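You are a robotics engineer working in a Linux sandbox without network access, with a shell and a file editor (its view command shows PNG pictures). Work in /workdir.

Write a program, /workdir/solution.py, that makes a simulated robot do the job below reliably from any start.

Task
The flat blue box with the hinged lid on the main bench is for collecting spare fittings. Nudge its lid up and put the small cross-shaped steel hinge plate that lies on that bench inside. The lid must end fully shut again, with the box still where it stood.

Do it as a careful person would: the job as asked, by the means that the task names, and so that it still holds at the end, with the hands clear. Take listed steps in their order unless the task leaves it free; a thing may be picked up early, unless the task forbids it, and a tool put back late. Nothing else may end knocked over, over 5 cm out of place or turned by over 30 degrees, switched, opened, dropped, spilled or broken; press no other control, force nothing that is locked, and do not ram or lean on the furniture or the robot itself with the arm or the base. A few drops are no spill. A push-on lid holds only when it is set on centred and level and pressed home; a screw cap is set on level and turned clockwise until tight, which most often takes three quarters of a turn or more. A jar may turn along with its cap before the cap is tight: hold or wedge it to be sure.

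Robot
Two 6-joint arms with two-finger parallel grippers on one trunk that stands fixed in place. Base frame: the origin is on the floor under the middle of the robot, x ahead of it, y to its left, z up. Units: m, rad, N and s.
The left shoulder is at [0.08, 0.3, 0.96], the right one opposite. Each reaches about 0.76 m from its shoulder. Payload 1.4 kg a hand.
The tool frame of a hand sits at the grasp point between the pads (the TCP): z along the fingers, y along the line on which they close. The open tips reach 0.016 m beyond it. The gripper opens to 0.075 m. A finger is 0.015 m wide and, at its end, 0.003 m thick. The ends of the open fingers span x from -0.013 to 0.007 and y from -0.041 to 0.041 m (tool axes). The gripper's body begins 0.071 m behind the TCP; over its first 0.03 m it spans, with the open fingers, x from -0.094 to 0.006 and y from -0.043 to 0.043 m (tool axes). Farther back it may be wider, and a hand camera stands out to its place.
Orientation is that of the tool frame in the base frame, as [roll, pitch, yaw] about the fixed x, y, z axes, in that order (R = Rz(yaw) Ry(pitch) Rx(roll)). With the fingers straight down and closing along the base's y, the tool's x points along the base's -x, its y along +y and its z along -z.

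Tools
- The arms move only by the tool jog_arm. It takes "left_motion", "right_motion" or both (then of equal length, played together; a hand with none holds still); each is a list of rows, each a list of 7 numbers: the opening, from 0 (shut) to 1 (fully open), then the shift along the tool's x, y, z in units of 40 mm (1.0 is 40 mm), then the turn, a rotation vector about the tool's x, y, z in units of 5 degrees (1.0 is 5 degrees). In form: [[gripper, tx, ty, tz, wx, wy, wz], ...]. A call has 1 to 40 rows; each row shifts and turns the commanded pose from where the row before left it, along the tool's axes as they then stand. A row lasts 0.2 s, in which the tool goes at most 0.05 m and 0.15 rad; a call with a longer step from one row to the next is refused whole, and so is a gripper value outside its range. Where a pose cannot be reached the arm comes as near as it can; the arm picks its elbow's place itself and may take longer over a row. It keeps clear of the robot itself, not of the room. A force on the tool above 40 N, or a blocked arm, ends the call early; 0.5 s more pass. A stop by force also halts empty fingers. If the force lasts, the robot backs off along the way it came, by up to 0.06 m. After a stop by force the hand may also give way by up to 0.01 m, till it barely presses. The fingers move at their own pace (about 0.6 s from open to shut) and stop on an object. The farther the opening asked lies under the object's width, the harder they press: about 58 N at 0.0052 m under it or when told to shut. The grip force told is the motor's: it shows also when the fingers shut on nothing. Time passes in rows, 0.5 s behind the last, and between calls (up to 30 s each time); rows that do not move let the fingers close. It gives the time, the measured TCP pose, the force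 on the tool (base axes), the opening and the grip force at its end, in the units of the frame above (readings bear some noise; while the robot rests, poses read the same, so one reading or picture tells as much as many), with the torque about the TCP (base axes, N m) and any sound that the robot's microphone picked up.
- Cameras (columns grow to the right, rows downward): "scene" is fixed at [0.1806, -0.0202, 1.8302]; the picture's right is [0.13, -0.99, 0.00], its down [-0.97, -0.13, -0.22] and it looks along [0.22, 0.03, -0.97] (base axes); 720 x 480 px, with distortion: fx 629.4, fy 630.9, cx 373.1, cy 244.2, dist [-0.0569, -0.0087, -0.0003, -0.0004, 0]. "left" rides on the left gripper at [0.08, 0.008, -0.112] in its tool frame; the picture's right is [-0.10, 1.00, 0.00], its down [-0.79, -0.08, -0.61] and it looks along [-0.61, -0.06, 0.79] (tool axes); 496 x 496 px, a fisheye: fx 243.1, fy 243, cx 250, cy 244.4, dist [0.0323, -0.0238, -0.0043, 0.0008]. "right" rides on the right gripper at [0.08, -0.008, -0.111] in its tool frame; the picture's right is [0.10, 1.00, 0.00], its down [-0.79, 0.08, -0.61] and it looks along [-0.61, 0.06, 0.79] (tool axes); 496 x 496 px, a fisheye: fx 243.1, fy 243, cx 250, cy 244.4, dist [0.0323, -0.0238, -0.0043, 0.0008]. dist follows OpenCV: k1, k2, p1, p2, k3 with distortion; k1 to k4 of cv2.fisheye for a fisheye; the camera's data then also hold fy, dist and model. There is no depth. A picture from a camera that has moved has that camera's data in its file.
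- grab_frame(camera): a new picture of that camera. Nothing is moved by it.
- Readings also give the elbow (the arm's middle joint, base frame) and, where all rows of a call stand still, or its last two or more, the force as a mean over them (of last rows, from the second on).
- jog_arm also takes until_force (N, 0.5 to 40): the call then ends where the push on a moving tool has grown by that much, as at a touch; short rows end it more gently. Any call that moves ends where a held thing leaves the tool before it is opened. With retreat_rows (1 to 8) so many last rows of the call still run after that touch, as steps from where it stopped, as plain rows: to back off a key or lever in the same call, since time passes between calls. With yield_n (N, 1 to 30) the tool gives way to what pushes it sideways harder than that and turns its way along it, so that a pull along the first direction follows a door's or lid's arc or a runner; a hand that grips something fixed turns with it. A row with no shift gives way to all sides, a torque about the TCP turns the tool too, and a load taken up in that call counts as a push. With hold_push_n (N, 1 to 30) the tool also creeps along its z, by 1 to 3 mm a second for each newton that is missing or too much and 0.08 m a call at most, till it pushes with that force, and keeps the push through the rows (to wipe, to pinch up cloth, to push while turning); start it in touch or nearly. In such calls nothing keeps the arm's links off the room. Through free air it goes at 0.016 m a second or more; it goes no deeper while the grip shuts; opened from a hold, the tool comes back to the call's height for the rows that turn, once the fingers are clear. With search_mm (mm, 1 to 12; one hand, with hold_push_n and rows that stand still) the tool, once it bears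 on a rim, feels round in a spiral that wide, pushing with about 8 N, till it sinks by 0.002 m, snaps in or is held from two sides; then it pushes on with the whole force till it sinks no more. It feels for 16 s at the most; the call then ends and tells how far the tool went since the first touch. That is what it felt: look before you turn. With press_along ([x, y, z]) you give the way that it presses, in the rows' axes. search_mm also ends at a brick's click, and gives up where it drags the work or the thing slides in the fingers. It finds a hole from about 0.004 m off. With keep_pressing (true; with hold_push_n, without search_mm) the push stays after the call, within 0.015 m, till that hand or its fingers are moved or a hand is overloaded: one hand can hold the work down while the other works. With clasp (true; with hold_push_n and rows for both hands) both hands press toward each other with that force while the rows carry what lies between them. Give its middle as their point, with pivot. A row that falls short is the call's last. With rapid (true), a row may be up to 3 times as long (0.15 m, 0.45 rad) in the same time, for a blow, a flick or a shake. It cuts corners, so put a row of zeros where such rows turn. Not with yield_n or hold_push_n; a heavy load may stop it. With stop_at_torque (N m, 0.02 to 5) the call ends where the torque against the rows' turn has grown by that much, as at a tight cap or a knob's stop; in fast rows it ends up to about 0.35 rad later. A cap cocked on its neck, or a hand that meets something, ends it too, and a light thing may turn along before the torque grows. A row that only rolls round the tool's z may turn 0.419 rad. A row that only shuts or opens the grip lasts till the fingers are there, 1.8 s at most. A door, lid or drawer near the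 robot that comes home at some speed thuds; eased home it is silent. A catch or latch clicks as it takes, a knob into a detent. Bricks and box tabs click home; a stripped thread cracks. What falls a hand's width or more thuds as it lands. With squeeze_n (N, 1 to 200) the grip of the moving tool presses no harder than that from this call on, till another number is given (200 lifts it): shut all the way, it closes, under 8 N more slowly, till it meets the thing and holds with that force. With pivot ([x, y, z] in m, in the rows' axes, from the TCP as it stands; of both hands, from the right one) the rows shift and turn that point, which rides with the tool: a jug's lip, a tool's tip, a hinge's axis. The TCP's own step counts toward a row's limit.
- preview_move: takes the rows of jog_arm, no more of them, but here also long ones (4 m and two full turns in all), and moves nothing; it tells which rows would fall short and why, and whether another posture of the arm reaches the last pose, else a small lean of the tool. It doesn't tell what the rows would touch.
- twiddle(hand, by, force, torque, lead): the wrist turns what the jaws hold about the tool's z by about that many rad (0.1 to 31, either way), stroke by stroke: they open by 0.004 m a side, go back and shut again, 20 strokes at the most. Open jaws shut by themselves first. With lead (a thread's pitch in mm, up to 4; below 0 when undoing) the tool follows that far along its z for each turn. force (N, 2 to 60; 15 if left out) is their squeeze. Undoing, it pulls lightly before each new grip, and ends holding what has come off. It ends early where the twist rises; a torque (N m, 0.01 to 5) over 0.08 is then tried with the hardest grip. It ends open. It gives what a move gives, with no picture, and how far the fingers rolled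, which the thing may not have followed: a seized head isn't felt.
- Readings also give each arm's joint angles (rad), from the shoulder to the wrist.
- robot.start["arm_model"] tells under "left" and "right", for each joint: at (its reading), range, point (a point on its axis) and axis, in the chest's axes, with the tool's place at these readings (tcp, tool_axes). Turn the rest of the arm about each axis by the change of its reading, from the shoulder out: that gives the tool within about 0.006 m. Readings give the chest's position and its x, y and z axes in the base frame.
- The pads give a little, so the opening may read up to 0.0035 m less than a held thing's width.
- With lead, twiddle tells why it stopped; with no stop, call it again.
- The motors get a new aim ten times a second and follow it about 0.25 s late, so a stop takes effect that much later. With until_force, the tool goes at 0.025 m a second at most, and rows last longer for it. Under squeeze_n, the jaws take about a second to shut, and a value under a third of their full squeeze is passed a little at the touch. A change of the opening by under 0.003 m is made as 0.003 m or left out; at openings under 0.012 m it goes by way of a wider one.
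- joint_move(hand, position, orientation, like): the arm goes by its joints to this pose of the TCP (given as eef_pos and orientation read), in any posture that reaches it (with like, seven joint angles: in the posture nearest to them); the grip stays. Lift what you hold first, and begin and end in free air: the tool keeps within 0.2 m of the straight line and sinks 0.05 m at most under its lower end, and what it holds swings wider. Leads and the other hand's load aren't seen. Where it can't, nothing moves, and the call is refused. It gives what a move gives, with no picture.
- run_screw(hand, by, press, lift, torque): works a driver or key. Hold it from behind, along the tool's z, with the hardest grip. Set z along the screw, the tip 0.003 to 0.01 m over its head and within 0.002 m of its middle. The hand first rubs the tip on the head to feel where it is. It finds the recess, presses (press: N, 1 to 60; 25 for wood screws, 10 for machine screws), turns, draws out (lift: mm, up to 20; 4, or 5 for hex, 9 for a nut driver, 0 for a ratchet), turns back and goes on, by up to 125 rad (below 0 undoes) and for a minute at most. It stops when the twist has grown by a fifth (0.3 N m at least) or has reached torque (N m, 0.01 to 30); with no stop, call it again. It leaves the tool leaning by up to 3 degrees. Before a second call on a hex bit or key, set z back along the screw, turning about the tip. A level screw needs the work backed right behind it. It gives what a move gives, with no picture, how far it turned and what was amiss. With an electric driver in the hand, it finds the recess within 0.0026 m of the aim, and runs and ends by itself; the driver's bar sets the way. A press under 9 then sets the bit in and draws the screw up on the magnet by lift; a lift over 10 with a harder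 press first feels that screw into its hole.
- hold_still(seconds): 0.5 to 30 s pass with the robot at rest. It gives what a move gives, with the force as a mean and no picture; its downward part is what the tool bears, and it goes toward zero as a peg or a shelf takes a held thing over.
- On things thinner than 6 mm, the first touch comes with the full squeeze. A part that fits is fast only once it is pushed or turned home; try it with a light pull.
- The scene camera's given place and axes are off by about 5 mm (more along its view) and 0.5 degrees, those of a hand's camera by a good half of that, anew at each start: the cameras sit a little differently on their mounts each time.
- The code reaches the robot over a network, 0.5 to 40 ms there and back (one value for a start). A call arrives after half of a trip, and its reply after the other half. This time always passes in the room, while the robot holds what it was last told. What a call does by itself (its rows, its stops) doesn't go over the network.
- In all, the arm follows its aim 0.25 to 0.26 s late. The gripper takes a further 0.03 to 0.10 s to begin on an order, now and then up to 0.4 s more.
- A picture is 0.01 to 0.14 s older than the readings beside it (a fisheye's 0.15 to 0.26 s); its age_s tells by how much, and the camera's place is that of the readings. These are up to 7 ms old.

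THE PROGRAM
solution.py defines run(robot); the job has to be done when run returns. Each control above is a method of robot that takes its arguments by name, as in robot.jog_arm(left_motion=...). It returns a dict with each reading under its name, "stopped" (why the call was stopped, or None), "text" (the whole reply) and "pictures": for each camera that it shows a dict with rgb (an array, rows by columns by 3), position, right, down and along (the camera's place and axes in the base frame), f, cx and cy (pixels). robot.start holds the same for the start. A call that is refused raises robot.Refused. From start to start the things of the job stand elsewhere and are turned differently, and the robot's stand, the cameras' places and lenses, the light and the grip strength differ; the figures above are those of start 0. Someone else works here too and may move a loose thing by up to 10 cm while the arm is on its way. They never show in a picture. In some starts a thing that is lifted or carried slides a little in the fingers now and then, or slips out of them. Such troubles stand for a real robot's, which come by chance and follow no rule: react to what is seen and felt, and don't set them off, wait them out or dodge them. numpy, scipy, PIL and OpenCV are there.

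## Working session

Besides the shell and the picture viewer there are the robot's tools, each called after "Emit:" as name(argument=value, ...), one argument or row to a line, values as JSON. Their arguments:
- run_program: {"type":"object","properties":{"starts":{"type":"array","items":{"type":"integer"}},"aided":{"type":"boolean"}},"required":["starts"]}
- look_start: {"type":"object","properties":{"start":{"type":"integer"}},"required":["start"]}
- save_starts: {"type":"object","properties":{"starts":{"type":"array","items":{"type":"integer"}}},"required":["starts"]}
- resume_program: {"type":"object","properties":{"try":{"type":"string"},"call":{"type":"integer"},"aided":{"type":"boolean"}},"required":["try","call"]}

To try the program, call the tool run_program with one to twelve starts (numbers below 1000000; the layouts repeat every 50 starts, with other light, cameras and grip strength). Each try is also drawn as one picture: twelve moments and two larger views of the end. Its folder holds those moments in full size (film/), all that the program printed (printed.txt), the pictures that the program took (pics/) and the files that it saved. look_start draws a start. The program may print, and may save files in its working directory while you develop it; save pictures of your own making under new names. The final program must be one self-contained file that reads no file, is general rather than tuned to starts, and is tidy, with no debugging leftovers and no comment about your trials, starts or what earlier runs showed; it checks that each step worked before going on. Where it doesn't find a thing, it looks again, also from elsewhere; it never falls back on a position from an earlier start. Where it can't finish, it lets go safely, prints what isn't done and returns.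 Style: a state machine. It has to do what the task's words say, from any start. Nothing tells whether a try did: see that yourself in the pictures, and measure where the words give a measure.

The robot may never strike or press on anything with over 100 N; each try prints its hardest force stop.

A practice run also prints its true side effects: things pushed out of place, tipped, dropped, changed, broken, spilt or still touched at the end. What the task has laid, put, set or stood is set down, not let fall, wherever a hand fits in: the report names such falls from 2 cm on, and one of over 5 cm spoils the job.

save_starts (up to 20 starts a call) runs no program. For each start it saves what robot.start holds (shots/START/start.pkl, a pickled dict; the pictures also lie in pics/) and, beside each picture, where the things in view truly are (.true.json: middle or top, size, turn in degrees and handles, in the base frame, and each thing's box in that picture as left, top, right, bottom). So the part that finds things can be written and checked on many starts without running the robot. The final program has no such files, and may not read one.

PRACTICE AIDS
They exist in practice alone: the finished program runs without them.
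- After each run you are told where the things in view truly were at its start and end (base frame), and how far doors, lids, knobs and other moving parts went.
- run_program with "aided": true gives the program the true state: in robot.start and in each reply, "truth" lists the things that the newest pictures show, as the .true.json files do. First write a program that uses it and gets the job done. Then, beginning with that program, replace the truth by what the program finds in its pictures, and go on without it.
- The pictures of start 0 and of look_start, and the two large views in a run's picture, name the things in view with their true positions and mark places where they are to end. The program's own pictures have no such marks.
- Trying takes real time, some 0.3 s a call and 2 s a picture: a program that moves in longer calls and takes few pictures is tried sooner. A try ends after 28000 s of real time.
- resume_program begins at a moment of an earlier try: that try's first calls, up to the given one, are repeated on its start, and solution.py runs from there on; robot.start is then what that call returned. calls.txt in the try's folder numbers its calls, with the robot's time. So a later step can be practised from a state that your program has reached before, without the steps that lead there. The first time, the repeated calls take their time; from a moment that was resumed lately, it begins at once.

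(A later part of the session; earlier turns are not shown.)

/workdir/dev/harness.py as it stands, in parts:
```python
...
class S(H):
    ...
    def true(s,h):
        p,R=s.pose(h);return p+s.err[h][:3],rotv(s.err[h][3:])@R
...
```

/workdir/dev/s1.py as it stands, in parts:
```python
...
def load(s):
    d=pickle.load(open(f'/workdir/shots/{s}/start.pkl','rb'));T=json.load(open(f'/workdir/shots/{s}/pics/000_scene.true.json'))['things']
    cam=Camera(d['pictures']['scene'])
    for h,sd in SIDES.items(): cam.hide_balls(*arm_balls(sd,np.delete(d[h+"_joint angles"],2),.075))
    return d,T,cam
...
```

```bash
cd /workdir; cat src/e_arms.py src/f_plan.py
```

```text
# ---------------------------------------------------------------- moving the arms

@dataclass(frozen=True)
class Aim:
    """Where a hand's fingertips are to be, how far apart, and the force with which they press."""
    tip: np.ndarray
    axes: np.ndarray
    width: float = 0.0
    force: np.ndarray = field(default_factory=lambda: np.zeros(3))
    contact: np.ndarray = field(default_factory=lambda: np.zeros(3))     # tool axes, from the tip

    @property
    def tcp(self):
        return self.tip - self.axes @ TIP

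    def moved(self, shift, **changes):
        return replace(self, tip=self.tip + shift, **changes)

    def toward(self, other, share):
        return replace(other, tip=self.tip + share * (other.tip - self.tip),
                       axes=self.axes @ turn(share * turn_vector(self.axes.T @ other.axes)),
                       width=self.width + share * (other.width - self.width),
                       force=self.force + share * (other.force - self.force))


def leaning(heading, tilt, roll=0.0):
    """Tool axes with the fingers tilted from straight down toward a heading; unrolled, the camera is underneath."""
    return rot_z(heading) @ rot_y(-tilt) @ rot_z(roll) @ FINGERS_DOWN


class Arm:
    """One arm: what it was told, what it reads, and where its hand truly is."""

    def __init__(self, name, reply):
        self.name, self.side = name, SIDES[name]
        self.error = np.zeros(6)        # true pose less read pose, as last seen by the hand's camera
        self.bias = np.zeros(6)         # added to the joints against sag and friction
        self.mount = None
        self.read(reply)
        self.stand()
        self.aim = Aim(self.tip, self.axes, self.width)

    def read(self, reply):
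        self.read_tcp = np.array(reply[self.name + "_eef_pos"])
        self.read_axes = Rotation.from_euler("xyz", reply[self.name + "_orientation"]).as_matrix()
        self.q = np.delete(reply[self.name + "_joint angles"], 2)
        self.width = reply[self.name + "_gripper_width"]
        self.push = -np.array(reply[self.name + "_ft_force"])

    def stand(self):
        """After a stop the command is where the arm stands."""
        self.command = (self.read_tcp, self.read_axes)

    @property
    def axes(self):
        return turn(self.error[3:]) @ self.read_axes

    @property
    def tip(self):
        return self.read_tcp + self.error[:3] + self.axes @ TIP

    @property
    def contact(self):
        return self.tip + self.axes @ self.aim.contact

    def joints(self, aim):
        """The joint readings at which the hand truly is at the aim."""
        q, margin = inverse(self.side, aim.tcp - self.error[:3], turn(-self.error[3:]) @ aim.axes)
        if margin < -0.12:
            raise Trouble(f"the {self.name} arm can't reach")
        return np.clip(q, JOINT_LOW, JOINT_HIGH)

    def lag(self):
        """By how much the joints trail the aim."""
        return self.joints(self.aim) - self.q

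    def catch_up(self):
        self.bias = np.clip(self.bias + self.lag(), -0.06, 0.06)

    def pose_at(self, q):
        """The pose to command for these joint angles, kept within the arm's range."""
        low = JOINT_LOW + [0, 0, 0.25, 0, 0, 0]
        return forward(self.side, np.clip(q, low + 0.005, JOINT_HIGH - 0.005))[:2]

    def command_for(self, aim):
        """The joints are springs: they are sent beyond the aim by as much as its force needs."""
        q = self.joints(aim)
        wrench = np.r_[aim.force, np.cross(aim.axes @ (TIP + aim.contact), aim.force)]
        return self.pose_at(q + self.bias + jacobian(self.side, q).T @ wrench / STIFFNESS)

    def steps_to(self, pose):
        return max(np.linalg.norm(pose[0] - self.command[0]) / 0.04,
                   np.linalg.norm(turn_vector(self.command[1].T @ pose[1])) / 0.13)

    def rows_to(self, pose, width, count):
        tcp, axes = self.command
        shift, spin = (pose[0] - tcp) / count, turn_vector(axes.T @ pose[1]) / count
        opening = min(max(width / FULL_OPENING, 0.0), 1.0)
        self.command = pose
        return [np.r_[opening, (axes @ turn(i * spin)).T @ shift / 0.04, np.degrees(spin) / 5].tolist()
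                for i in range(count)]


class Rig:
    """The robot, moved by aims."""

    def __init__(self, robot):
        self.robot = robot
        self.arms = self.left, self.right = [Arm(name, robot.start) for name in SIDES]
        self.clicked = False
        for arm in self.arms:
            self.hand_camera(arm, robot.start["pictures"][arm.name])

    def other(self, arm):
        return self.right if arm is self.left else self.left

    def call(self, name, **arguments):
        reply = getattr(self.robot, name)(**arguments)
        self.clicked |= any("heard" in line and "click" in line for line in reply["text"].splitlines())
        for arm in self.arms:
            arm.read(reply)
            if reply["stopped"]:
                arm.stand()
        return reply["stopped"]

    def play(self, tracks, **options):
        """Runs through lists of (pose, width), one for each moving arm, in step. Tells why it was stopped."""
        rows = {arm: [] for arm in tracks}
        for points in zip(*tracks.values()):
            count = int(max(arm.steps_to(pose) for arm, (pose, _) in zip(tracks, points))) + 1
            for arm, (pose, width) in zip(tracks, points):
                rows[arm] += arm.rows_to(pose, width, count)
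        for first in range(0, len(rows[next(iter(rows))]), 40):
            motions = {arm.name + "_motion": rows[arm][first:first + 40] for arm in rows}
            stopped = self.call("jog_arm", **motions, **options)
            if stopped:
                return stopped
        return None

    def follow(self, ways, **options):
        """Takes each hand through its list of aims."""
        tracks = {arm: [(arm.command_for(aim), aim.width) for aim in way] for arm, way in ways.items()}
        for arm, way in ways.items():
            arm.aim = way[-1]
        return self.play(tracks, **options)

    def move(self, aims, rows=1, **options):
        """Takes each hand straight to its aim, in this many rows at least."""
        rows = max(rows, *[int(np.linalg.norm(aim.tip - arm.aim.tip) / 0.012) + 1 for arm, aim in aims.items()])
        return self.follow({arm: [arm.aim.toward(aim, (i + 1) / rows) for i in range(rows)]
                            for arm, aim in aims.items()}, **options)

    def settle(self, aims, tolerance=0.0015, rows=1):
        """Like move, in free air, and corrects till the readings agree with the aims."""
        for _ in range(6):
            stopped = self.move(aims, rows)
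            if stopped:
                raise Trouble(f"a hand was stopped ({stopped})")
            rows, off = 1, {}
            for arm, aim in aims.items():
                miss = jacobian(arm.side, arm.q) @ arm.lag()
                if np.linalg.norm(miss[:3]) > tolerance or np.linalg.norm(miss[3:]) > 9 * tolerance:
                    arm.catch_up()
                    off[arm] = aim
            aims = off
            if not aims:
                break

    def scene_camera(self):
        camera = Camera(self.robot.grab_frame(camera="scene")["pictures"]["scene"])
        for arm in self.arms:
            camera.hide_balls(*arm_balls(arm.side, arm.q, arm.width))
        return camera

    def hand_camera(self, arm, picture=None):
        camera = Camera(picture or self.robot.grab_frame(camera=arm.name)["pictures"][arm.name])
        if arm.mount is None and arm.width > 0.03:
            arm.mount = find_mount(camera, arm.read_tcp, arm.read_axes, arm.width)
        if arm.mount is not None:
            camera.position = camera.position + arm.read_axes @ arm.mount
        solids = [camera.local(solid @ arm.read_axes.T + arm.read_tcp) for solid in gripper_solids(arm.width)[:-1]]
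        camera.hidden = grow(camera.mask(solids), 6)
        return camera


# ---------------------------------------------------------------- planning

def hand_points(width):
    """Points all over the gripper's skin, in tool axes."""
    solids = gripper_solids(width)
    return np.vstack([np.linspace(solid, np.roll(solid, shift, 0), 3, endpoint=False).reshape(-1, 3)
                      for solid in solids for shift in (1, 2, 4)])


def block_gap(points, low, high):
    beyond = np.maximum(low - points, points - high)
    return np.linalg.norm(np.maximum(beyond, 0), axis=1) + np.minimum(beyond.max(1), 0)


@dataclass
class Room:
    """What the hands have to keep clear of."""
    edge: float = BENCH_LOW[0]
    box: Place = None
    lid_angle: float = 0.0

    def box_gap(self, points):
        local, half = self.box.local(points), np.array([HALF_LENGTH, HALF_WIDTH + 0.004, 0])
        base = block_gap(local, -half, half + SEAM * UP)
        hollow = -block_gap(local, [-0.091, -0.055, -1], [0.091, 0.055, 1])
        lid = block_gap(with_lid(local, -self.lid_angle), -half + SEAM * UP, half + LID_TOP * UP)
        return min(np.maximum(base, hollow).min(), lid.min())

    def gap(self, points):
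        bench = block_gap(points, [self.edge, -9, 0], [9, 9, BENCH]).min()
        return min(bench, self.box_gap(points)) if self.box else bench

    def gap_at(self, side, q, skin):
        tcp, axes, joints = forward(side, q)
        return min(self.gap(skin @ axes.T + tcp), self.gap(np.array(joints[2:])) - 0.045)


def parked(arm, wide=False):
    """An aim beside the bench, out of the scene camera's way."""
    heading = arm.side * (1.1 if wide else 0.65)
    return Aim(arm_base(arm.side) + rot_z(heading) @ [0.29, 0, 0.04], leaning(heading, 0.25), FULL_OPENING)


def joint_way(room, arm, aim):
    """Joint angles that lead from the arm's aim to a new one, past the bench and the box."""
    start, end = arm.joints(arm.aim), arm.joints(aim)
    skin = hand_points(max(arm.aim.width, aim.width))

    def raised(q, height):
        tcp, axes, _ = forward(arm.side, q)
        for share in (1.0, 0.6, 0.3):
            other, margin = inverse(arm.side, tcp + share * height * UP, axes)
            if margin > 0.02:
                return other
        return q

    def through(*vias):
        stops = [start, *vias, end]
        return np.vstack([np.linspace(a, b, int(abs(b - a).max() / 0.1) + 2)[1:] for a, b in zip(stops, stops[1:])])

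    def gap(way):
        return min(room.gap_at(arm.side, q, skin) for q in way)

    wanted = min(0.04, gap([start]), gap([end])) - 0.004
    ways = [through()] + [through(raised(start, h), raised(end, h)) for h in (0.03, 0.07, 0.12)]
    ways.append(through(raised(start, 0.07), arm.joints(parked(arm)), raised(end, 0.07)))
    return max(ways, key=lambda way: min(gap(way), wanted))


def plan_bearing(arms, places, spot_pairs, steep=0.2):
    """Picks a pair of spots on the lid (box axes) and the hands' attitudes to bear on them at all these places.

    Gives a score (1 is ample room and reach, 0 is none) and for each arm its spot and axes."""
    skin = hand_points(0.0)
    skin = skin[skin[:, 2] < -0.03]
    best_score, best = 0.0, None

    def attitudes(arm, spot):
        tips = [place.world(spot) for place in places]
        reach = np.mean(tips, 0) - arm_base(arm.side)
        found = []
        for heading in np.arctan2(reach[1], reach[0]) - arm.side * np.radians([0, 20, 40]):
            for tilt in np.radians([15, 22, 30, 40, 50, 58]):
                aims = [Aim(tip, leaning(heading, tilt)) for tip in tips]
                poses = [inverse(arm.side, aim.tcp, aim.axes) for aim in aims]
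                score = min(min(margin for _, margin in poses) / 0.25, 1.0) - steep * tilt
                if score > 0 and all(Room(box=place).gap(skin @ aim.axes.T + aim.tcp) > 0.012
                                     for place, aim in zip(places, aims)):
                    found.append((score, aims[0].axes, [arm_balls(arm.side, q, 0.0) for q, _ in poses]))
        return sorted(found, key=lambda option: -option[0])[:8]

    for spots in spot_pairs:
        lefts, rights = (attitudes(arm, spot) for arm, spot in zip(arms, spots))
        for left in lefts:
            for right in rights:
                room = (min(map(clearance, left[2], right[2])) - 0.012) / 0.04
                score = min(left[0], right[0], room) * (0.45 + 3 * np.linalg.norm(spots[0] - spots[1]))
                if score > best_score:
                    best_score, best = score, dict(zip(arms, zip(spots, (left[1], right[1]))))
    return best_score, best


def plan_slide(arms, start, end):
    """How far toward the end the box can be slid in one go, and how the hands bear on it for that."""
    plans = []
    for share in (1.0, 0.7, 0.4):
        places = [start.toward(end, share * k) for k in (0, 0.5, 1)]
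        ways = [rot_z(angle) @ AHEAD for angle in np.radians(np.arange(0, 360, 15))]
        ways = [way / max(abs(way[0]) / 0.078, abs(way[1]) / 0.044) for way in ways
                if min((place.axes @ way)[1] for place in places) > 0.5]
        score, bearing = plan_bearing(arms, places, [(way + LID_TOP * UP, LID_TOP * UP - way) for way in ways])
        plans.append((score, places[-1], bearing))
        if score > 0.35:
            break
    score, end, bearing = max(plans, key=lambda plan: plan[0])
    if not bearing:
        raise Trouble("the box can't be reached with both hands")
    return end, bearing


def outward(box, arm):
    """The normal of the short wall on this arm's side, with the tab facing the robot."""
    return arm.side * box.axes[:, 0]


def side_aim(box, arm, beyond, v, w, tilt, swing, width, stand_off=0.0):
    """Puts the corner of the lower fingertip at (v, w), so far beyond the arm's short wall.

    The fingers tilt toward the wall and swing toward the hinge; the upper finger stands off the wall."""
    out, back = outward(box, arm), -box.axes[:, 1]
    tilt, swing, stand_off = np.radians([tilt, swing, stand_off])
    axes = frame(np.cos(tilt) * (back * np.sin(swing) - UP * np.cos(swing)) - out * np.sin(tilt), -out)
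    upper = np.sign(axes[:, 1] @ back)
    axes = turn(np.cross(upper * axes[:, 1], out) * stand_off) @ axes
    contact = np.array([0.005, -upper * (width / 2 + 0.0015), 0])
    corner = box.world([0, v, w]) + out * (HALF_LENGTH + beyond)
    return Aim(corner - axes @ contact, axes, width, contact=contact)


def fork_aim(box, arm, degrees, beyond=-0.018):
    """The open hand as a fork on the lid's side edge, its lower finger this far round the hinge."""
    radius, swing = (np.interp(degrees, [15, 90], ends) for ends in ([0.102, 0.072], [40, 33]))
    _, v, w = HINGE + rot_x(np.radians(degrees)) @ [0, radius, 0]
    return side_aim(box, arm, beyond, v, w, 50, swing, FULL_OPENING)


@dataclass(frozen=True)
class Grasp:
    """A way to take the plate by its bar."""
    arm: Arm
    plate: Place
    quarters: int           # even: by the bar's ends; odd: by its sides, standing on the wing
    tilt: float

    @property
    def span(self):
        return 2 * (BAR[0] if self.quarters % 2 else BAR[1])

    @property
    def aim(self):
        height = 0.006 * abs(np.sin(self.tilt)) + WING[2] * (self.quarters % 2)
        return Aim(self.plate.centre + height * UP, leaning(self.plate.yaw + self.quarters * np.pi / 2, self.tilt),
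                   self.span + 0.022)

    @property
    def held(self):
        """The held plate's corners, in tool axes from the tip."""
        return (self.plate.world(np.vstack(PLATE_SOLIDS)) - self.aim.tip) @ self.aim.axes

    def putting(self, point, axes):
        """The aim at which the held plate touches down on this point."""
        return Aim(point - (self.held @ axes.T)[:, 2].min() * UP, axes)


def room_for(room, arm, aims):
    """1 where the arm has ample reach and room at all these aims, 0 or less where it has none."""
    score = 1.0
    for aim in aims:
        q, margin = inverse(arm.side, aim.tcp, aim.axes)
        if margin < 0.04:
            return 0.0
        skin = hand_points(aim.width)
        points = skin @ aim.axes.T + aim.tcp
        score = min(score, margin / 0.25, room.box_gap(points) / 0.02,
                    (points[skin[:, 2] < -0.04, 2].min() - BENCH) / 0.02)
    return score


def plan_grasps(room, arms, plate):
    """The best grasp of each kind, with scores, the best first."""
    found = []
    for arm in arms:
        for quarters in range(4):
            grasps = [Grasp(arm, plate, quarters, tilt) for tilt in np.radians(np.arange(-20, 46, 4))]
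            scores = [room_for(room, arm, [grasp.aim, grasp.aim.moved(0.04 * UP)]) for grasp in grasps]
            found.append(max(((score * (1 - 0.6 * abs(grasp.tilt - 0.15) - 0.05 * (quarters % 2)), grasp)
                              for score, grasp in zip(scores, grasps)), key=lambda option: option[0]))
    return sorted((option for option in found if option[0] > 0.1), key=lambda option: -option[0])


def plan_put(room, grasp, points):
    """The aim at which the held plate is best set down on one of these points, or None."""
    arm, options = grasp.arm, []
    for point in points:
        reach = point - arm_base(arm.side)
        for swing in np.radians(np.arange(-100, 101, 20)):
            for tilt in np.radians(np.arange(-10, 41, 5)):
                aim = grasp.putting(point, leaning(np.arctan2(reach[1], reach[0]) + swing, tilt))
                if abs(tilt - grasp.tilt) < 0.55:
                    score = room_for(room, arm, [replace(aim, width=grasp.span + 0.012), aim.moved(0.06 * UP)])
                    options.append((score * (1 - abs(tilt - grasp.tilt) - 0.05 * abs(swing)), aim))
    score, aim = max(options, key=lambda option: option[0])
    return aim if score > 0.1 else None


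def plan_draw(room, arms, plate, ends):
    """The arm, its axes and the one of these ends with which a fingertip best draws the plate there; or None."""
    top, options = BAR[2] * UP, []
    for end in ends:
        way = np.linspace(plate.centre, end.centre, 12)
        room_left = min(1.0, (room.box_gap(way + SEAM * UP) - 0.02) / 0.02)
        for arm in arms if room_left > 0 else ():
            reach = plate.centre - arm_base(arm.side)
            for swing, tilt, roll in corners([-0.5, 0, 0.5], [0.2, 0.4, 0.6, 0.75, 0.9, 1.0], [-1, 0, 1]):
                axes = leaning(np.arctan2(reach[1], reach[0]) + swing, tilt, roll)
                aims = [Aim(point + top, axes) for point in (way[0], way[0] + 0.03 * UP, way[4], way[-1])]
                score = min(room_left, room_for(room, arm, aims)) * (1 - 0.3 * tilt - 0.1 * abs(roll))
                options.append((score - 0.3 * plate.distance(end), score, (arm, axes, end)))
    return max((option for option in options if option[1] > 0.1), key=lambda option: option[0], default=[None])[-1]
```

```bash
cd /workdir; cat src/g_job.py; cat dev/bld.sh dev/z_dev.py dev/x2.py
```

```text
# ---------------------------------------------------------------- the job

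SLIDE_PRESS = 9.0           # N with which each hand bears on the lid to slide the box
DRAW_PRESS = 6.0            # N with which a fingertip bears on the plate to draw it along
WEDGE_V = 0.034             # how far toward the tab the fingertips enter the seam
PLATE_MATCH = 0.7           # a picture that matches less than this doesn't show the plate


class Job:
    """Each state is a method that returns the name of the next."""

    def __init__(self, robot):
        self.rig = Rig(robot)
        self.room = Room()
        self.home = None            # where the box stood
        self.spot = None            # where it is opened, with its tab toward the robot
        self.tab_votes = 0.0        # the evidence that the tab is on the side where it is taken to be
        self.plate = None           # where the plate was last seen on the bench
        self.grasp = None
        self.way_out = {}           # the aims by which hands in touch with something back off
        self.touched = self.stowed = self.shut = False

    @property
    def box(self):
        return self.room.box

    # ---- looking

    def count_tab_votes(self, fit):
        self.tab_votes += fit.tab_votes()
        if self.tab_votes < 0:
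            self.tab_votes = -self.tab_votes
            self.room.box, self.home = (place and replace(place, yaw=wrap(place.yaw + np.pi))
                                        for place in (self.box, self.home))

    def see_box(self):
        """Parks the arms and finds the box and its lid in the scene picture."""
        for wide in (False, True):
            self.park(wide)
            camera = self.rig.scene_camera()
            fits = [find_shut_box(camera)]
            if fits[0] and self.box and abs(self.box.turn_to(fits[0].place())) > np.pi / 2:
                fits = [fit_box_from_above(camera, replace(fits[0].place(), yaw=fits[0].place().yaw + np.pi))]
            if self.touched:
                fits.append(fit_box_from_above(camera, self.box, WIDE_OPEN))
            fits = [fit for fit in fits if fit and fit.sound]
            if fits:
                fit = max(fits, key=lambda fit: fit.matches)
                self.room.box, self.room.lid_angle = fit.place(), fit.guess[6]
                if not self.touched:
                    self.home = self.box
                if not self.room.lid_angle:
                    self.count_tab_votes(fit)
                return camera
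        raise Trouble("the box is not to be seen")

    def see_plate(self, camera):
        """Finds the plate on the bench: in this scene picture, or in another with the arms farther aside."""
        for again in (False, True):
            if again:
                self.park(wide=True)
                camera = self.rig.scene_camera()
            plate, match = find_plate(camera, (self.room.edge - 0.04, BENCH_LOW[1]))
            if match > PLATE_MATCH:
                self.plate = plate
                return
        raise Trouble("the plate is not to be seen")

    def plate_inside(self, camera):
        reach = np.array([0.13, 0.13])
        plate, match = find_plate(camera, self.box.centre[:2] - reach, self.box.centre[:2] + reach, level=BENCH + FLOOR)
        return match > 0.6 and (abs(self.box.local(plate.centre)[:2]) < [0.09, 0.055]).all()

    def sight(self, arm, lid_spread=1e-4):
        """Finds where a hand truly is, from the box in its picture. Gives the lid's angle."""
        camera = self.rig.hand_camera(arm)
        for guess in (arm.error, np.zeros(6)):
            fit = BoxFit(camera, arm.read_tcp, self.box, np.r_[guess, self.room.lid_angle],
                         [0.012] * 3 + [0.07] * 3 + [lid_spread])
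            if fit.sound and np.linalg.norm(fit.x[:3]) < 0.045:
                arm.error = fit.x[:6]
                return fit.x[6]
        raise Trouble(f"the {arm.name} hand's camera doesn't find the box where it was")

    def sight_plate(self, arm):
        """Finds where a hand truly is, from the plate in its picture."""
        camera = self.rig.hand_camera(arm)
        seen = Fit(camera, arm.read_tcp, self.plate, arm.error, np.ones(6)).corrected_camera()
        plate, match = find_plate(seen, self.plate.centre[:2] - 0.07, self.plate.centre[:2] + 0.07, 0.001)
        guess = arm.error + np.r_[self.plate.centre - plate.centre, np.zeros(3)]
        fit = PlateFit(camera, arm.read_tcp, self.plate, guess, [0.01, 0.01, 0.006, 0.04, 0.04, 0.15])
        if fit.match < PLATE_MATCH or np.linalg.norm(fit.x[:3]) > 0.045 or abs(fit.x[5]) > 0.25:
            raise Trouble("the plate is no longer where it was")
        arm.error = fit.x

    # ---- moving

    def travel(self, aims):
        """Takes hands through free air to new aims."""
        ways = {arm: joint_way(self.room, arm, aim) for arm, aim in aims.items()}
        count = max(map(len, ways.values()))
        tracks = {}
        for arm, way in ways.items():
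            picks = np.minimum(np.arange(count), len(way) - 1)
            tracks[arm] = [(arm.pose_at(q + arm.bias), aims[arm].width) for q in way[picks]]
            arm.aim = aims[arm]
        stopped = self.rig.play(tracks)
        if stopped:
            raise Trouble(f"a hand was stopped on its way ({stopped})")

    def park(self, wide=False):
        aims = {arm: parked(arm, wide) for arm in self.rig.arms}
        aims = {arm: aim for arm, aim in aims.items() if np.linalg.norm(aim.tip - arm.aim.tip) > 0.01}
        if aims:
            self.travel(aims)

    def back_off(self):
        """Takes the force off the hands and draws them out of touch."""
        way_out, self.way_out = self.way_out, {}
        if way_out:
            self.rig.move({arm: Aim(arm.tip, arm.aim.axes, arm.aim.width) for arm in way_out}, 3)
            self.rig.move({arm: arm.aim.moved(shift) for arm, shift in way_out.items()})

    def drag(self, aims_at, press):
        """Fingertips that hover near aims_at(0) bear down there and move on to aims_at(1)."""
        rig, first, last = self.rig, aims_at(0.0), aims_at(1.0)
        rig.settle({arm: aim.moved(0.014 * UP) for arm, aim in first.items()}, 0.0025)
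        self.way_out = {arm: 0.035 * UP for arm in first}
        lead = {arm: 0.002 * UP for arm in first}
        count = int(max(np.linalg.norm(last[arm].tip - first[arm].tip) for arm in first) / 0.035) + 1
        for step in range(count + 6):
            aims = aims_at(min(step / count, 1.0))
            stopped = rig.move({arm: aim.moved(lead[arm], force=-press * UP) for arm, aim in aims.items()},
                               5 if step == 0 else 1)
            misses = {arm: (aim.tip - arm.tip) * [1, 1, 0] for arm, aim in aims.items()}
            worst = max(map(np.linalg.norm, misses.values()))
            if stopped or worst > 0.045 or step >= count and worst < 0.002:
                break
            for arm in first:
                lead[arm] += 0.8 * misses[arm]
        rig.move({arm: replace(arm.aim, tip=np.r_[arm.tip[:2], arm.aim.tip[2]]) for arm in first}, 2)
        self.back_off()

    def slide(self, end):
        """Both hands bear on the lid and take the box along, toward this end."""
        start = self.box
        end, bearing = plan_slide(self.rig.arms, start, end)
        length = max(np.linalg.norm(end.world(spot) - start.world(spot)) for spot, _ in bearing.values())
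        stretch = 1 + min(0.004 / length, 0.5)          # the fingers give, so the box trails them

        def aims_at(share):
            place = start.toward(end, share * stretch)
            return {arm: Aim(place.world(spot), axes) for arm, (spot, axes) in bearing.items()}

        self.travel({arm: aim.moved(0.04 * UP) for arm, aim in aims_at(0).items()})
        for arm in bearing:
            self.sight(arm)
        self.touched = True
        self.drag(aims_at, SLIDE_PRESS)
        self.room.box = end

    def next_slide(self, goal):
        """The next place on the way to a goal. The box is turned far only at the work spot, which has room."""
        turning = self.box.turn_to(goal)
        if abs(turning) < 0.3:
            return goal
        if self.box.distance(self.spot) > 0.03:
            return replace(self.spot, yaw=self.box.yaw)
        return replace(self.spot, yaw=self.box.yaw + turning / np.ceil(abs(turning) / 1.15))

    def plate_in_the_way(self):
        """Whether the box would meet the plate, or leave no room to take it."""
        track = np.linspace(self.box.centre, self.spot.centre, 10)
        grasps = plan_grasps(Room(self.room.edge, self.spot, WIDE_OPEN), self.rig.arms, self.plate)
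        swept = min(Room(box=replace(self.box, x=x, y=y)).box_gap([self.plate.centre + SEAM * UP]) for x, y, _ in track)
        return swept < 0.045 or self.plate.distance(self.spot) < 0.165 or not grasps or grasps[0][0] < 0.55

    # ---- states

    def start(self):
        self.rig.move({arm: arm.aim.moved(0.1 * UP) for arm in self.rig.arms})
        return "take_stock"

    def take_stock(self):
        """Looks at the bench with the hands away and decides what is to do next."""
        camera = self.see_box()
        if not self.spot:
            self.room.edge, things = survey_bench(camera, self.box)
            self.spot = Place(max(self.room.edge + 0.08, 0.48), 0.0, np.pi / 2)
        if self.room.lid_angle:
            self.stowed = self.plate_inside(camera)
            if self.stowed:
                return "lower_lid"
            self.see_plate(camera)
            grasps = plan_grasps(self.room, self.rig.arms, self.plate)
            return "pick_plate" if grasps and grasps[0][0] > 0.4 else "draw_plate"
        if self.stowed:
            if not self.shut:
                return "press_lid"
            at_home = self.box.distance(self.home) < 0.005 and abs(self.box.turn_to(self.home)) < 0.04
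            return None if at_home else "return_box"
        self.see_plate(camera)
        if self.plate_in_the_way():
            return "draw_plate"
        at_spot = self.box.distance(self.spot) < 0.025 and abs(self.box.turn_to(self.spot)) < 0.08
        return "unlatch" if at_spot else "bring_box"

    def draw_plate(self):
        """A fingertip draws the plate to a free place within easy reach."""
        plate = self.plate
        ends = [Place(max(self.room.edge + x, 0.44), y, plate.yaw) for x in (0.06, 0.1) for y in (0.22, 0.27)]
        plan = plan_draw(self.room, self.rig.arms, plate, ends)
        if not plan:
            raise Trouble("the plate is out of reach")
        arm, axes, end = plan
        top = (BAR[2] + 0.006 * abs(axes[2, 0])) * UP

        def aims_at(share):
            return {arm: Aim(plate.toward(end, share).centre + top, axes)}

        self.travel({arm: aims_at(0)[arm].moved(0.06 * UP)})
        self.sight_plate(arm)
        self.rig.settle({arm: aims_at(0)[arm].moved(0.03 * UP)}, 0.003)
        self.sight_plate(arm)
        self.drag(aims_at, DRAW_PRESS)
        return "take_stock"

    def bring_box(self):
        self.slide(self.next_slide(self.spot))
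        return "take_stock"

    def lid_from_beside(self, aims):
        """Settles both hands beside the box and gives the lid's angle as their cameras see it."""
        self.rig.settle(aims, 0.003)
        return np.mean([self.sight(arm, 0.1) for arm in aims])

    def unlatch(self):
        """A fingertip on either side wedges into the seam and nudges the lid off its catch."""
        rig, box = self.rig, self.box
        out = {arm: outward(box, arm) for arm in rig.arms}
        wedges = {arm: side_aim(box, arm, 0.0, WEDGE_V, 0.05, 45, 25, 0.04, 5) for arm in rig.arms}
        beside = {arm: aim.moved(0.02 * out[arm]) for arm, aim in wedges.items()}
        self.travel({arm: aim.moved(0.05 * UP) for arm, aim in beside.items()})
        for arm in rig.arms:
            self.sight(arm)
        if self.lid_from_beside(beside) > AJAR / 2:
            return "raise_lid"
        self.touched = True
        rig.settle({arm: aim.moved(0.003 * out[arm]) for arm, aim in wedges.items()})
        self.way_out = {arm: 0.025 * out[arm] for arm in rig.arms}
        lead = {arm: np.zeros(3) for arm in rig.arms}

        def squeeze(force, rows=2):
            stopped = rig.move({arm: aim.moved(lead[arm], force=-force * (out[arm] + 0.09 * UP))
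                                for arm, aim in wedges.items()}, rows)
            for arm in rig.arms:
                lead[arm] += 0.8 * (WEDGE_V - box.local(arm.contact)[1]) * box.axes[:, 1]
            return stopped

        def spacing():
            return np.linalg.norm(rig.left.tip - rig.right.tip)

        for force in (4, 8, 12):
            squeeze(force)
        for _ in range(8):
            sliding = [arm for arm in rig.arms if arm.push[2] > -6.5 and arm.contact[2] > BENCH + 0.03]
            if not sliding:
                break
            for arm in sliding:
                lead[arm] -= 0.007 * UP
            squeeze(force, 4)
        for force in (14, 16, 18, 20, 22, 24, 26, 28):
            before = spacing()
            for arm in rig.arms:
                lead[arm] += np.clip(0.0025 * (-arm.push[2] - 2), -0.005, 0.01) * UP
            if squeeze(force) or before - spacing() > 0.0025:
                break
        for share in (0.7, 0.4, 0.1):
            for arm in rig.arms:
                lead[arm][2] *= 0.6
            squeeze(share * force)
        self.back_off()
        if self.lid_from_beside(beside) < AJAR / 2:
            raise Trouble("the lid is still on its catch")
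        return "raise_lid"

    def swing_lid(self, degrees):
        """The fork goes round the hinge through these angles."""
        arm = self.rig.right
        for angle in degrees:
            aim = fork_aim(self.box, arm, angle)
            stopped = self.rig.move({arm: aim}, 3)
            if stopped:
                raise Trouble(f"the hand was stopped at the lid ({stopped})")
            arm.catch_up()

    def raise_lid(self):
        """The right hand's lower finger slips into the gap and takes the lid up to its stop."""
        rig, arm = self.rig, self.rig.right
        self.room.lid_angle = AJAR
        self.travel({rig.left: parked(rig.left), arm: fork_aim(self.box, arm, 3, 0.03)})
        self.sight(arm)
        rig.settle({arm: fork_aim(self.box, arm, -2, 0.012)})
        self.sight(arm)
        self.way_out = {arm: 0.05 * outward(self.box, arm)}
        for angle, beyond in ((-2, 0.003), (0, -0.001), (2, -0.005), (4, -0.009), (7, -0.014), (11, -0.018)):
            rig.settle({arm: fork_aim(self.box, arm, angle, beyond)}, 0.002)
        if self.sight(arm, 0.2) < np.radians(8):
            raise Trouble("the finger didn't get under the lid")
        self.swing_lid((22, 35, 48, 60, 70, 78, 86, 94))
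        self.room.lid_angle = WIDE_OPEN
        rig.settle({arm: arm.aim}, 0.003)
        self.back_off()
        return "take_stock"

    def pick_plate(self):
        grasp = plan_grasps(self.room, self.rig.arms, self.plate)[0][1]
        rig, arm, aim = self.rig, grasp.arm, grasp.aim
        self.travel({arm: aim.moved(0.06 * UP)})
        self.sight_plate(arm)
        rig.settle({arm: aim.moved(0.025 * UP)}, 0.002)
        self.sight_plate(arm)
        rig.settle({arm: aim.moved(0.014 * UP)})
        self.way_out = {arm: 0.04 * UP}
        bias = arm.bias
        rig.settle({arm: aim.moved(-0.0015 * UP)}, rows=3)
        rig.move({arm: replace(arm.aim, width=0.0)})
        rig.call("hold_still", seconds=0.5)
        arm.bias = bias
        self.grasp = grasp
        rig.settle({arm: arm.aim.moved(0.02 * UP)}, 0.004, 3)
        if abs(arm.width - grasp.span) > 0.006:
            raise Trouble("the plate is not in the fingers")
        return "put_plate"

    def put_plate(self):
        """Carries the plate low over the rim and sets it down on the box's floor."""
        rig, grasp, box = self.rig, self.grasp, self.box
        arm = grasp.arm
        aim = plan_put(self.room, grasp, [box.world([u, 0.008, FLOOR]) for u in (-0.03, 0, 0.03)])
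        if not aim:
            raise Trouble("the hand doesn't fit into the box")
        over = aim.moved((SEAM + 0.008 - FLOOR) * UP)
        before = arm.aim.toward(over, 0.0)
        rig.settle({arm: replace(before, tip=np.r_[before.tip[:2], over.tip[2]])}, 0.003)
        self.sight(arm)
        for share in (0.33, 0.5, 1.0):
            rig.settle({arm: arm.aim.toward(over, share)}, 0.004)
        self.sight(arm)
        rig.settle({arm: aim.moved(0.012 * UP)}, 0.002)
        self.way_out = {arm: 0.08 * UP}
        bias = arm.bias
        rig.settle({arm: aim.moved(-0.002 * UP)}, rows=3)
        rig.move({arm: replace(arm.aim, width=grasp.span + 0.014)}, 4)
        arm.bias, self.grasp = bias, None
        self.back_off()
        return "take_stock"

    def lower_lid(self):
        """The fork takes the standing lid and eases it down onto its catch."""
        rig, arm = self.rig, self.rig.right
        self.travel({arm: fork_aim(self.box, arm, 94, 0.04)})
        self.sight(arm)
        rig.settle({arm: fork_aim(self.box, arm, 94, 0.015)}, 0.002)
        self.sight(arm)
        self.way_out = {arm: 0.05 * outward(self.box, arm)}
        rig.settle({arm: fork_aim(self.box, arm, 94)}, 0.003)
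        self.swing_lid((84, 72, 60, 50, 40, 30, 20, 12))
        self.room.lid_angle = AJAR
        for angle, beyond in ((8, -0.014), (5, -0.006), (4, 0.005)):
            rig.settle({arm: fork_aim(self.box, arm, angle, beyond)}, 0.002)
        self.way_out = {arm: 0.03 * outward(self.box, arm) + 0.01 * UP}
        self.back_off()
        return "take_stock"

    def press_lid(self):
        """Both hands press the lid home near its tab, harder and harder till the catch clicks."""
        rig, box = self.rig, self.box
        spots = [[with_lid([arm.side * u, 0.04, LID_TOP], AJAR) for arm in rig.arms] for u in (0.06, 0.075)]
        _, bearing = plan_bearing(rig.arms, [box], spots, steep=0.6)
        if not bearing:
            raise Trouble("the lid can't be reached with both hands")
        aims = {arm: Aim(box.world(spot), axes) for arm, (spot, axes) in bearing.items()}
        above = {arm: aim.moved(0.04 * UP) for arm, aim in aims.items()}
        self.travel(above)
        for arm in aims:
            self.sight(arm, 0.1)
        rig.settle({arm: aim.moved(0.012 * UP) for arm, aim in aims.items()}, 0.003)
        self.way_out = {arm: 0.045 * UP for arm in aims}
        rig.clicked = False
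        for force in range(3, 22, 2):
            if rig.move({arm: replace(aim, force=-force * UP) for arm, aim in aims.items()}, 3) or rig.clicked:
                break
        self.back_off()
        if not rig.clicked and np.mean([self.sight(arm, 0.1) for arm in aims]) > AJAR / 2:
            raise Trouble("the lid didn't catch")
        self.shut = True
        return "take_stock"

    def return_box(self):
        self.slide(self.next_slide(self.home))
        return "take_stock"


def run(robot):
    job, state = Job(robot), "start"
    while state:
        state = getattr(job, state)()
#!/bin/bash
cd /workdir; if [ -z "$1" ]; then cat src/[a-g]_*.py > solution.py; else cat src/[a-g]_*.py dev/z_dev.py dev/$1 > solution.py; fi


# ======== development wrapper ========
import pickle, time
np.set_printoptions(precision=4,suppress=True,linewidth=200)
class Spy:
    def __init__(s,robot):
        s.r=robot;s.start=robot.start;s.Refused=robot.Refused;s.log=[('start',{},robot.start)];s.truth=robot.start.get('truth');s.t=0
    def __getattr__(s,name):
        def f(**k):
            o=getattr(s.r,name)(**k);s.log.append((name,k,o));s.truth=o.get('truth') or s.truth;s.t=o.get('time_s',s.t)
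            if o.get('stopped') or 'short' in o['text']: print('!!',len(s.log)-1,str(o['stopped'])[:100],[l[:160] for l in o['text'].split('\n') if 'short' in l])
            for l in o['text'].split('\n'):
                if 'heard' in l: print('   ',len(s.log)-1,l[:60])
            return o
        return f
    def thing(s,n): return next((x for x in s.truth or [] if x['name']==n and 'centre' in x),None)
    def box(s):
        B,L=s.thing('lunch box'),s.thing('lunch box lid')
        if not B or not L: return None
        d=np.array(L['pivot'])-B['centre'];y=np.arctan2(-d[1],-d[0])-np.pi/2;ax=L['axis'];y2=np.arctan2(ax[1],ax[0])
        return Place(*B['centre'][:2],y+wrap(y2-y,np.pi))
    def lid(s): return (s.thing('lunch box lid') or {}).get('now')
    def say(s):
        b=s.box();P=s.thing('hinge plate')
        return '#%d t%.0f '%(len(s.log)-1,s.t)+('' if b is None else 'true %s lid %s tilt %s'%(fp(b),s.lid(),s.thing('lunch box')['tilt']))+('' if P is None else ' plate %s t%s'%(P['centre'],P['tilt']))
def fp(b): return 'None' if b is None else '(%.0f %.0f %.1f)'%(b.x*1e3,b.y*1e3,np.degrees(b.yaw))
def mm(v): return '['+' '.join('%.0f'%x for x in np.asarray(v)*1e3)+']'
def nn(v): return '['+' '.join('%.0f'%x for x in np.asarray(v))+']'
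def drawfit(fit,name):
    cam=fit.camera;im=cv2.resize(cam.rgb[...,::-1].copy(),None,fx=2,fy=2,interpolation=cv2.INTER_CUBIC)
    for S in box_solids(fit.x[6]):
        cv2.drawContours(im,[c*2 for c in cv2.findContours(cam.mask([fit.in_camera(S,fit.x)]),cv2.RETR_LIST,cv2.CHAIN_APPROX_NONE)[0]],-1,(0,0,255),1)
    for R,c in((fit.edge_rays,(0,255,0)),(fit.seam_rays,(0,255,255))):
        for p in cam.pixels(R) if len(R) else []: cv2.circle(im,tuple(((p+.5)*2).astype(int)),1,c,-1)
    cv2.drawContours(im,[c*2 for c in cv2.findContours(cam.hidden,cv2.RETR_LIST,cv2.CHAIN_APPROX_NONE)[0]],-1,(255,0,255),1)
    cv2.imwrite(name,im)
SPY=None;JOB=None;DRAW=False
def after(cls,name,fn):
    old=getattr(cls,name)
    def new(self,*a,**k):
        try: r=old(self,*a,**k)
        except Trouble as e: print('TROUBLE in',name,e,SPY.say());raise
        fn(self,r,*a,**k);return r
    setattr(cls,name,new)
_ji=Job.__init__
def _init(self,robot):
    global JOB;JOB=self;_ji(self,robot)
Job.__init__=_init
_bi=BoxFit.__init__
def _binit(self,*a,**k):
    _bi(self,*a,**k)
    if self.camera.fisheye and (DRAW or not self.sound): drawfit(self,'fit%03d.png'%(len(SPY.log)-1))
BoxFit.__init__=_binit
_run=run
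def run(robot):
    global SPY;SPY=Spy(robot);t=time.process_time()
    try: main(SPY)
    finally: pickle.dump(SPY.log,open('log.pkl','wb'));print('end',SPY.say(),'cpu %.0f'%(time.process_time()-t))
def main(robot): _run(robot)
DRAW=True
STATES='start take_stock draw_plate bring_box unlatch raise_lid pick_plate put_plate lower_lid press_lid return_box'.split()
for n in STATES: after(Job,n,lambda j,r,n=n:print(n,'->',r,*(('seen',fp(j.box),'lid %.0f'%np.degrees(j.room.lid_angle),'plate',fp(j.plate),'votes %.0f'%j.tab_votes) if n=='take_stock' else ()),SPY.say()))
after(Job,'sight',lambda j,a,arm,sp=0:print('  sight',len(SPY.log)-1,arm.name,mm(arm.error[:3]),np.degrees(arm.error[3:]).round(1),'lid %.1f / %s'%(np.degrees(a),SPY.lid()) if sp else ''))
_pi=PlateFit.__init__
def _pinit(f,*a):
    _pi(f,*a);cam=f.camera;im=cv2.resize(cam.rgb[...,::-1].copy(),None,fx=2,fy=2,interpolation=cv2.INTER_CUBIC)
    for S in PLATE_SOLIDS: cv2.drawContours(im,[c*2 for c in cv2.findContours(cam.mask([f.in_camera(S,f.x)]),cv2.RETR_LIST,cv2.CHAIN_APPROX_NONE)[0]],-1,(0,0,255),1)
    cv2.imwrite('fit%03d.png'%(len(SPY.log)-1),im);print('  platefit',len(SPY.log)-1,mm(f.guess[:3]),mm(f.x[:3]),np.degrees(f.x[3:]).round(1),'match %.2f'%f.match,'doubt',mm(getattr(f,'doubt',np.zeros(3))[:3]*10))
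PlateFit.__init__=_pinit
def tr(rig,r,aims,*a,**k):
    j=JOB
    if j.way_out and j.state in TRACE:
        print('    ',len(SPY.log)-1,fp(SPY.box()),SPY.lid(),*['| %s p%s w%.0f'%(mm(j.box.local(arm.contact)),nn(arm.push@j.box.axes),arm.width*1e3) for arm in aims])
after(Rig,'move',tr)
TRACE=('unlatch','raise_lid','lower_lid','press_lid','pick_plate','put_plate')
def main(robot):
    job=Job(robot);job.state='start';k=0
    while job.state and k<30: job.state=getattr(job,job.state)();k+=1
```

View /workdir/runs/058_start72/fit005.png

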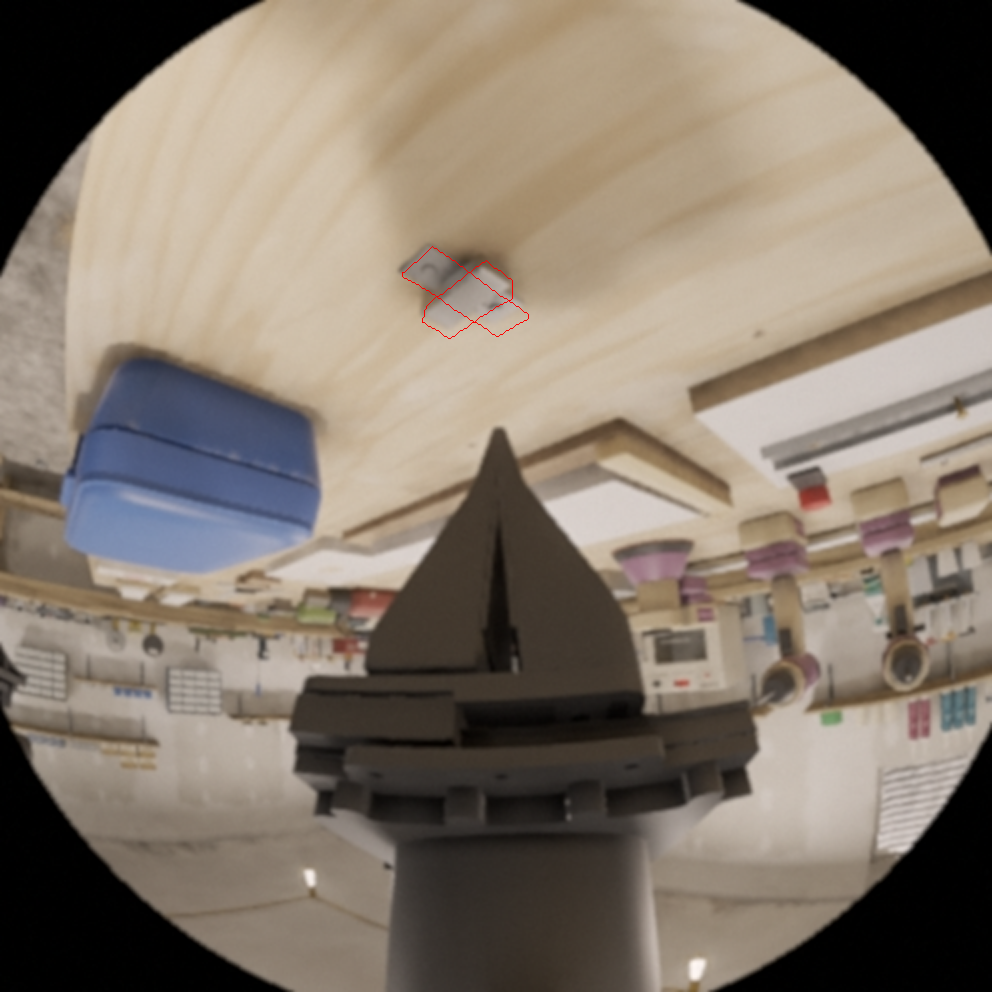

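```bash
cd /workdir; ls runs/058_start72 runs/058_start72/pics; cat runs/058_start72/printed.txt | tail -30; cat shots/22/*scene*.true.json 2>/dev/null | head -0; ls shots/22 shots/22/pics; python3 -c "
import json
for t in json.load(open('shots/22/pics/000_scene.true.json')): print(t)
" | head -30
```

```text
runs/058_start72:
calls.txt
film
film.png
fit005.png
log.pkl
pics
printed.txt
solution.py

runs/058_start72/pics:
000_left.json
000_left.png
000_right.json
000_right.png
000_scene.json
000_scene.png
003_scene.json
003_scene.png
006_left.json
006_left.png
start -> take_stock #1 t2 true (536 -60 83.1) lid -0.0 tilt 0 plate [0.598, 0.165, 0.884] t0
take_stock -> draw_plate seen (537 -54 82.6) lid 0 plate (602 172 -2.0) votes 26 #3 t4  plate [0.598, 0.165, 0.884] t0
  platefit 5 [-4 12 0] [8 18 -4] [-2.3  8.  -1.4] match 0.69 doubt [19 22 21]
TROUBLE in draw_plate the plate is no longer where it was #5 t10 true (536 -60 83.1) lid -0.0 tilt 0 plate [0.598, 0.165, 0.884] t0
end #5 t10 true (536 -60 83.1) lid -0.0 tilt 0 plate [0.598, 0.165, 0.884] t0 cpu 2
Traceback (most recent call last):
  File "solution.py", line 1495, in run
    try: main(SPY)
         ~~~~^^^^^
  File "solution.py", line 1516, in main
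    while job.state and k<30: job.state=getattr(job,job.state)();k+=1
                                        ~~~~~~~~~~~~~~~~~~~~~~^^
  File "solution.py", line 1479, in new
    try: r=old(self,*a,**k)
           ~~~^^^^^^^^^^^^^
  File "solution.py", line 1251, in draw_plate
    self.sight_plate(arm)
    ~~~~~~~~~~~~~~~~^^^^^
  File "solution.py", line 1122, in sight_plate
    raise Trouble("the plate is no longer where it was")
<run_path>.Trouble: the plate is no longer where it was
shots/22:
pics
start.pkl

shots/22/pics:
000_left.json
000_left.png
000_left.true.json
000_right.json
000_right.png
000_right.true.json
000_scene.json
000_scene.png
000_scene.true.json
time_s
things
```

```bash
cd /workdir; python3 -c "
import cv2,numpy as np,json
im=cv2.imread('runs/058_start72/pics/006_left.png')
c=im[110:180,190:275]
a=cv2.resize(c,None,fx=8,fy=8,interpolation=cv2.INTER_CUBIC)
s=cv2.GaussianBlur(c.astype(np.float32),(0,0),.8)
b=np.log((s[...,0]+6)/(s[...,2]+6));print(np.percentile(b,[1,10,50,90,99]))
b=cv2.resize(np.clip((b+.45)*600,0,255).astype(np.uint8),None,fx=8,fy=8,interpolation=cv2.INTER_CUBIC)
cv2.imwrite('dev/c.png',np.hstack([a,cv2.cvtColor(b,cv2.COLOR_GRAY2BGR)]))
for t in json.load(open('shots/22/pics/000_scene.true.json'))['things']:
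    if 'hinge' in t['name'] or 'lunch' in t['name']: print(t)
"
```

```text
[-0.45057047 -0.39189685 -0.23880984 -0.12457565 -0.10030866]
{'name': 'hinge plate', 'centre': [0.598, 0.165, 0.884], 'size': [0.05, 0.036, 0.009], 'yaw': 180.0, 'tilt': 0, 'foot_top_z': [0.88, 0.889], 'box': [345, 146, 370, 173]}
{'name': 'lunch box', 'centre': [0.536, -0.06, 0.901], 'size': [0.21, 0.138, 0.043], 'yaw': -97.0, 'tilt': 0, 'foot_top_z': [0.88, 0.923], 'box': [374, 245, 461, 328]}
{'name': 'lunch box lid', 'centre': [0.533, -0.06, 0.947], 'handles': [[0.465, -0.051, 0.93]], 'moves': 'turns', 'axis': [0.12, 0.99, 0.0], 'pivot': [0.606, -0.069, 0.924], 'now': -0.0, 'shut_open': [0.0, 105.0], 'box': [374, 187, 518, 328]}
```

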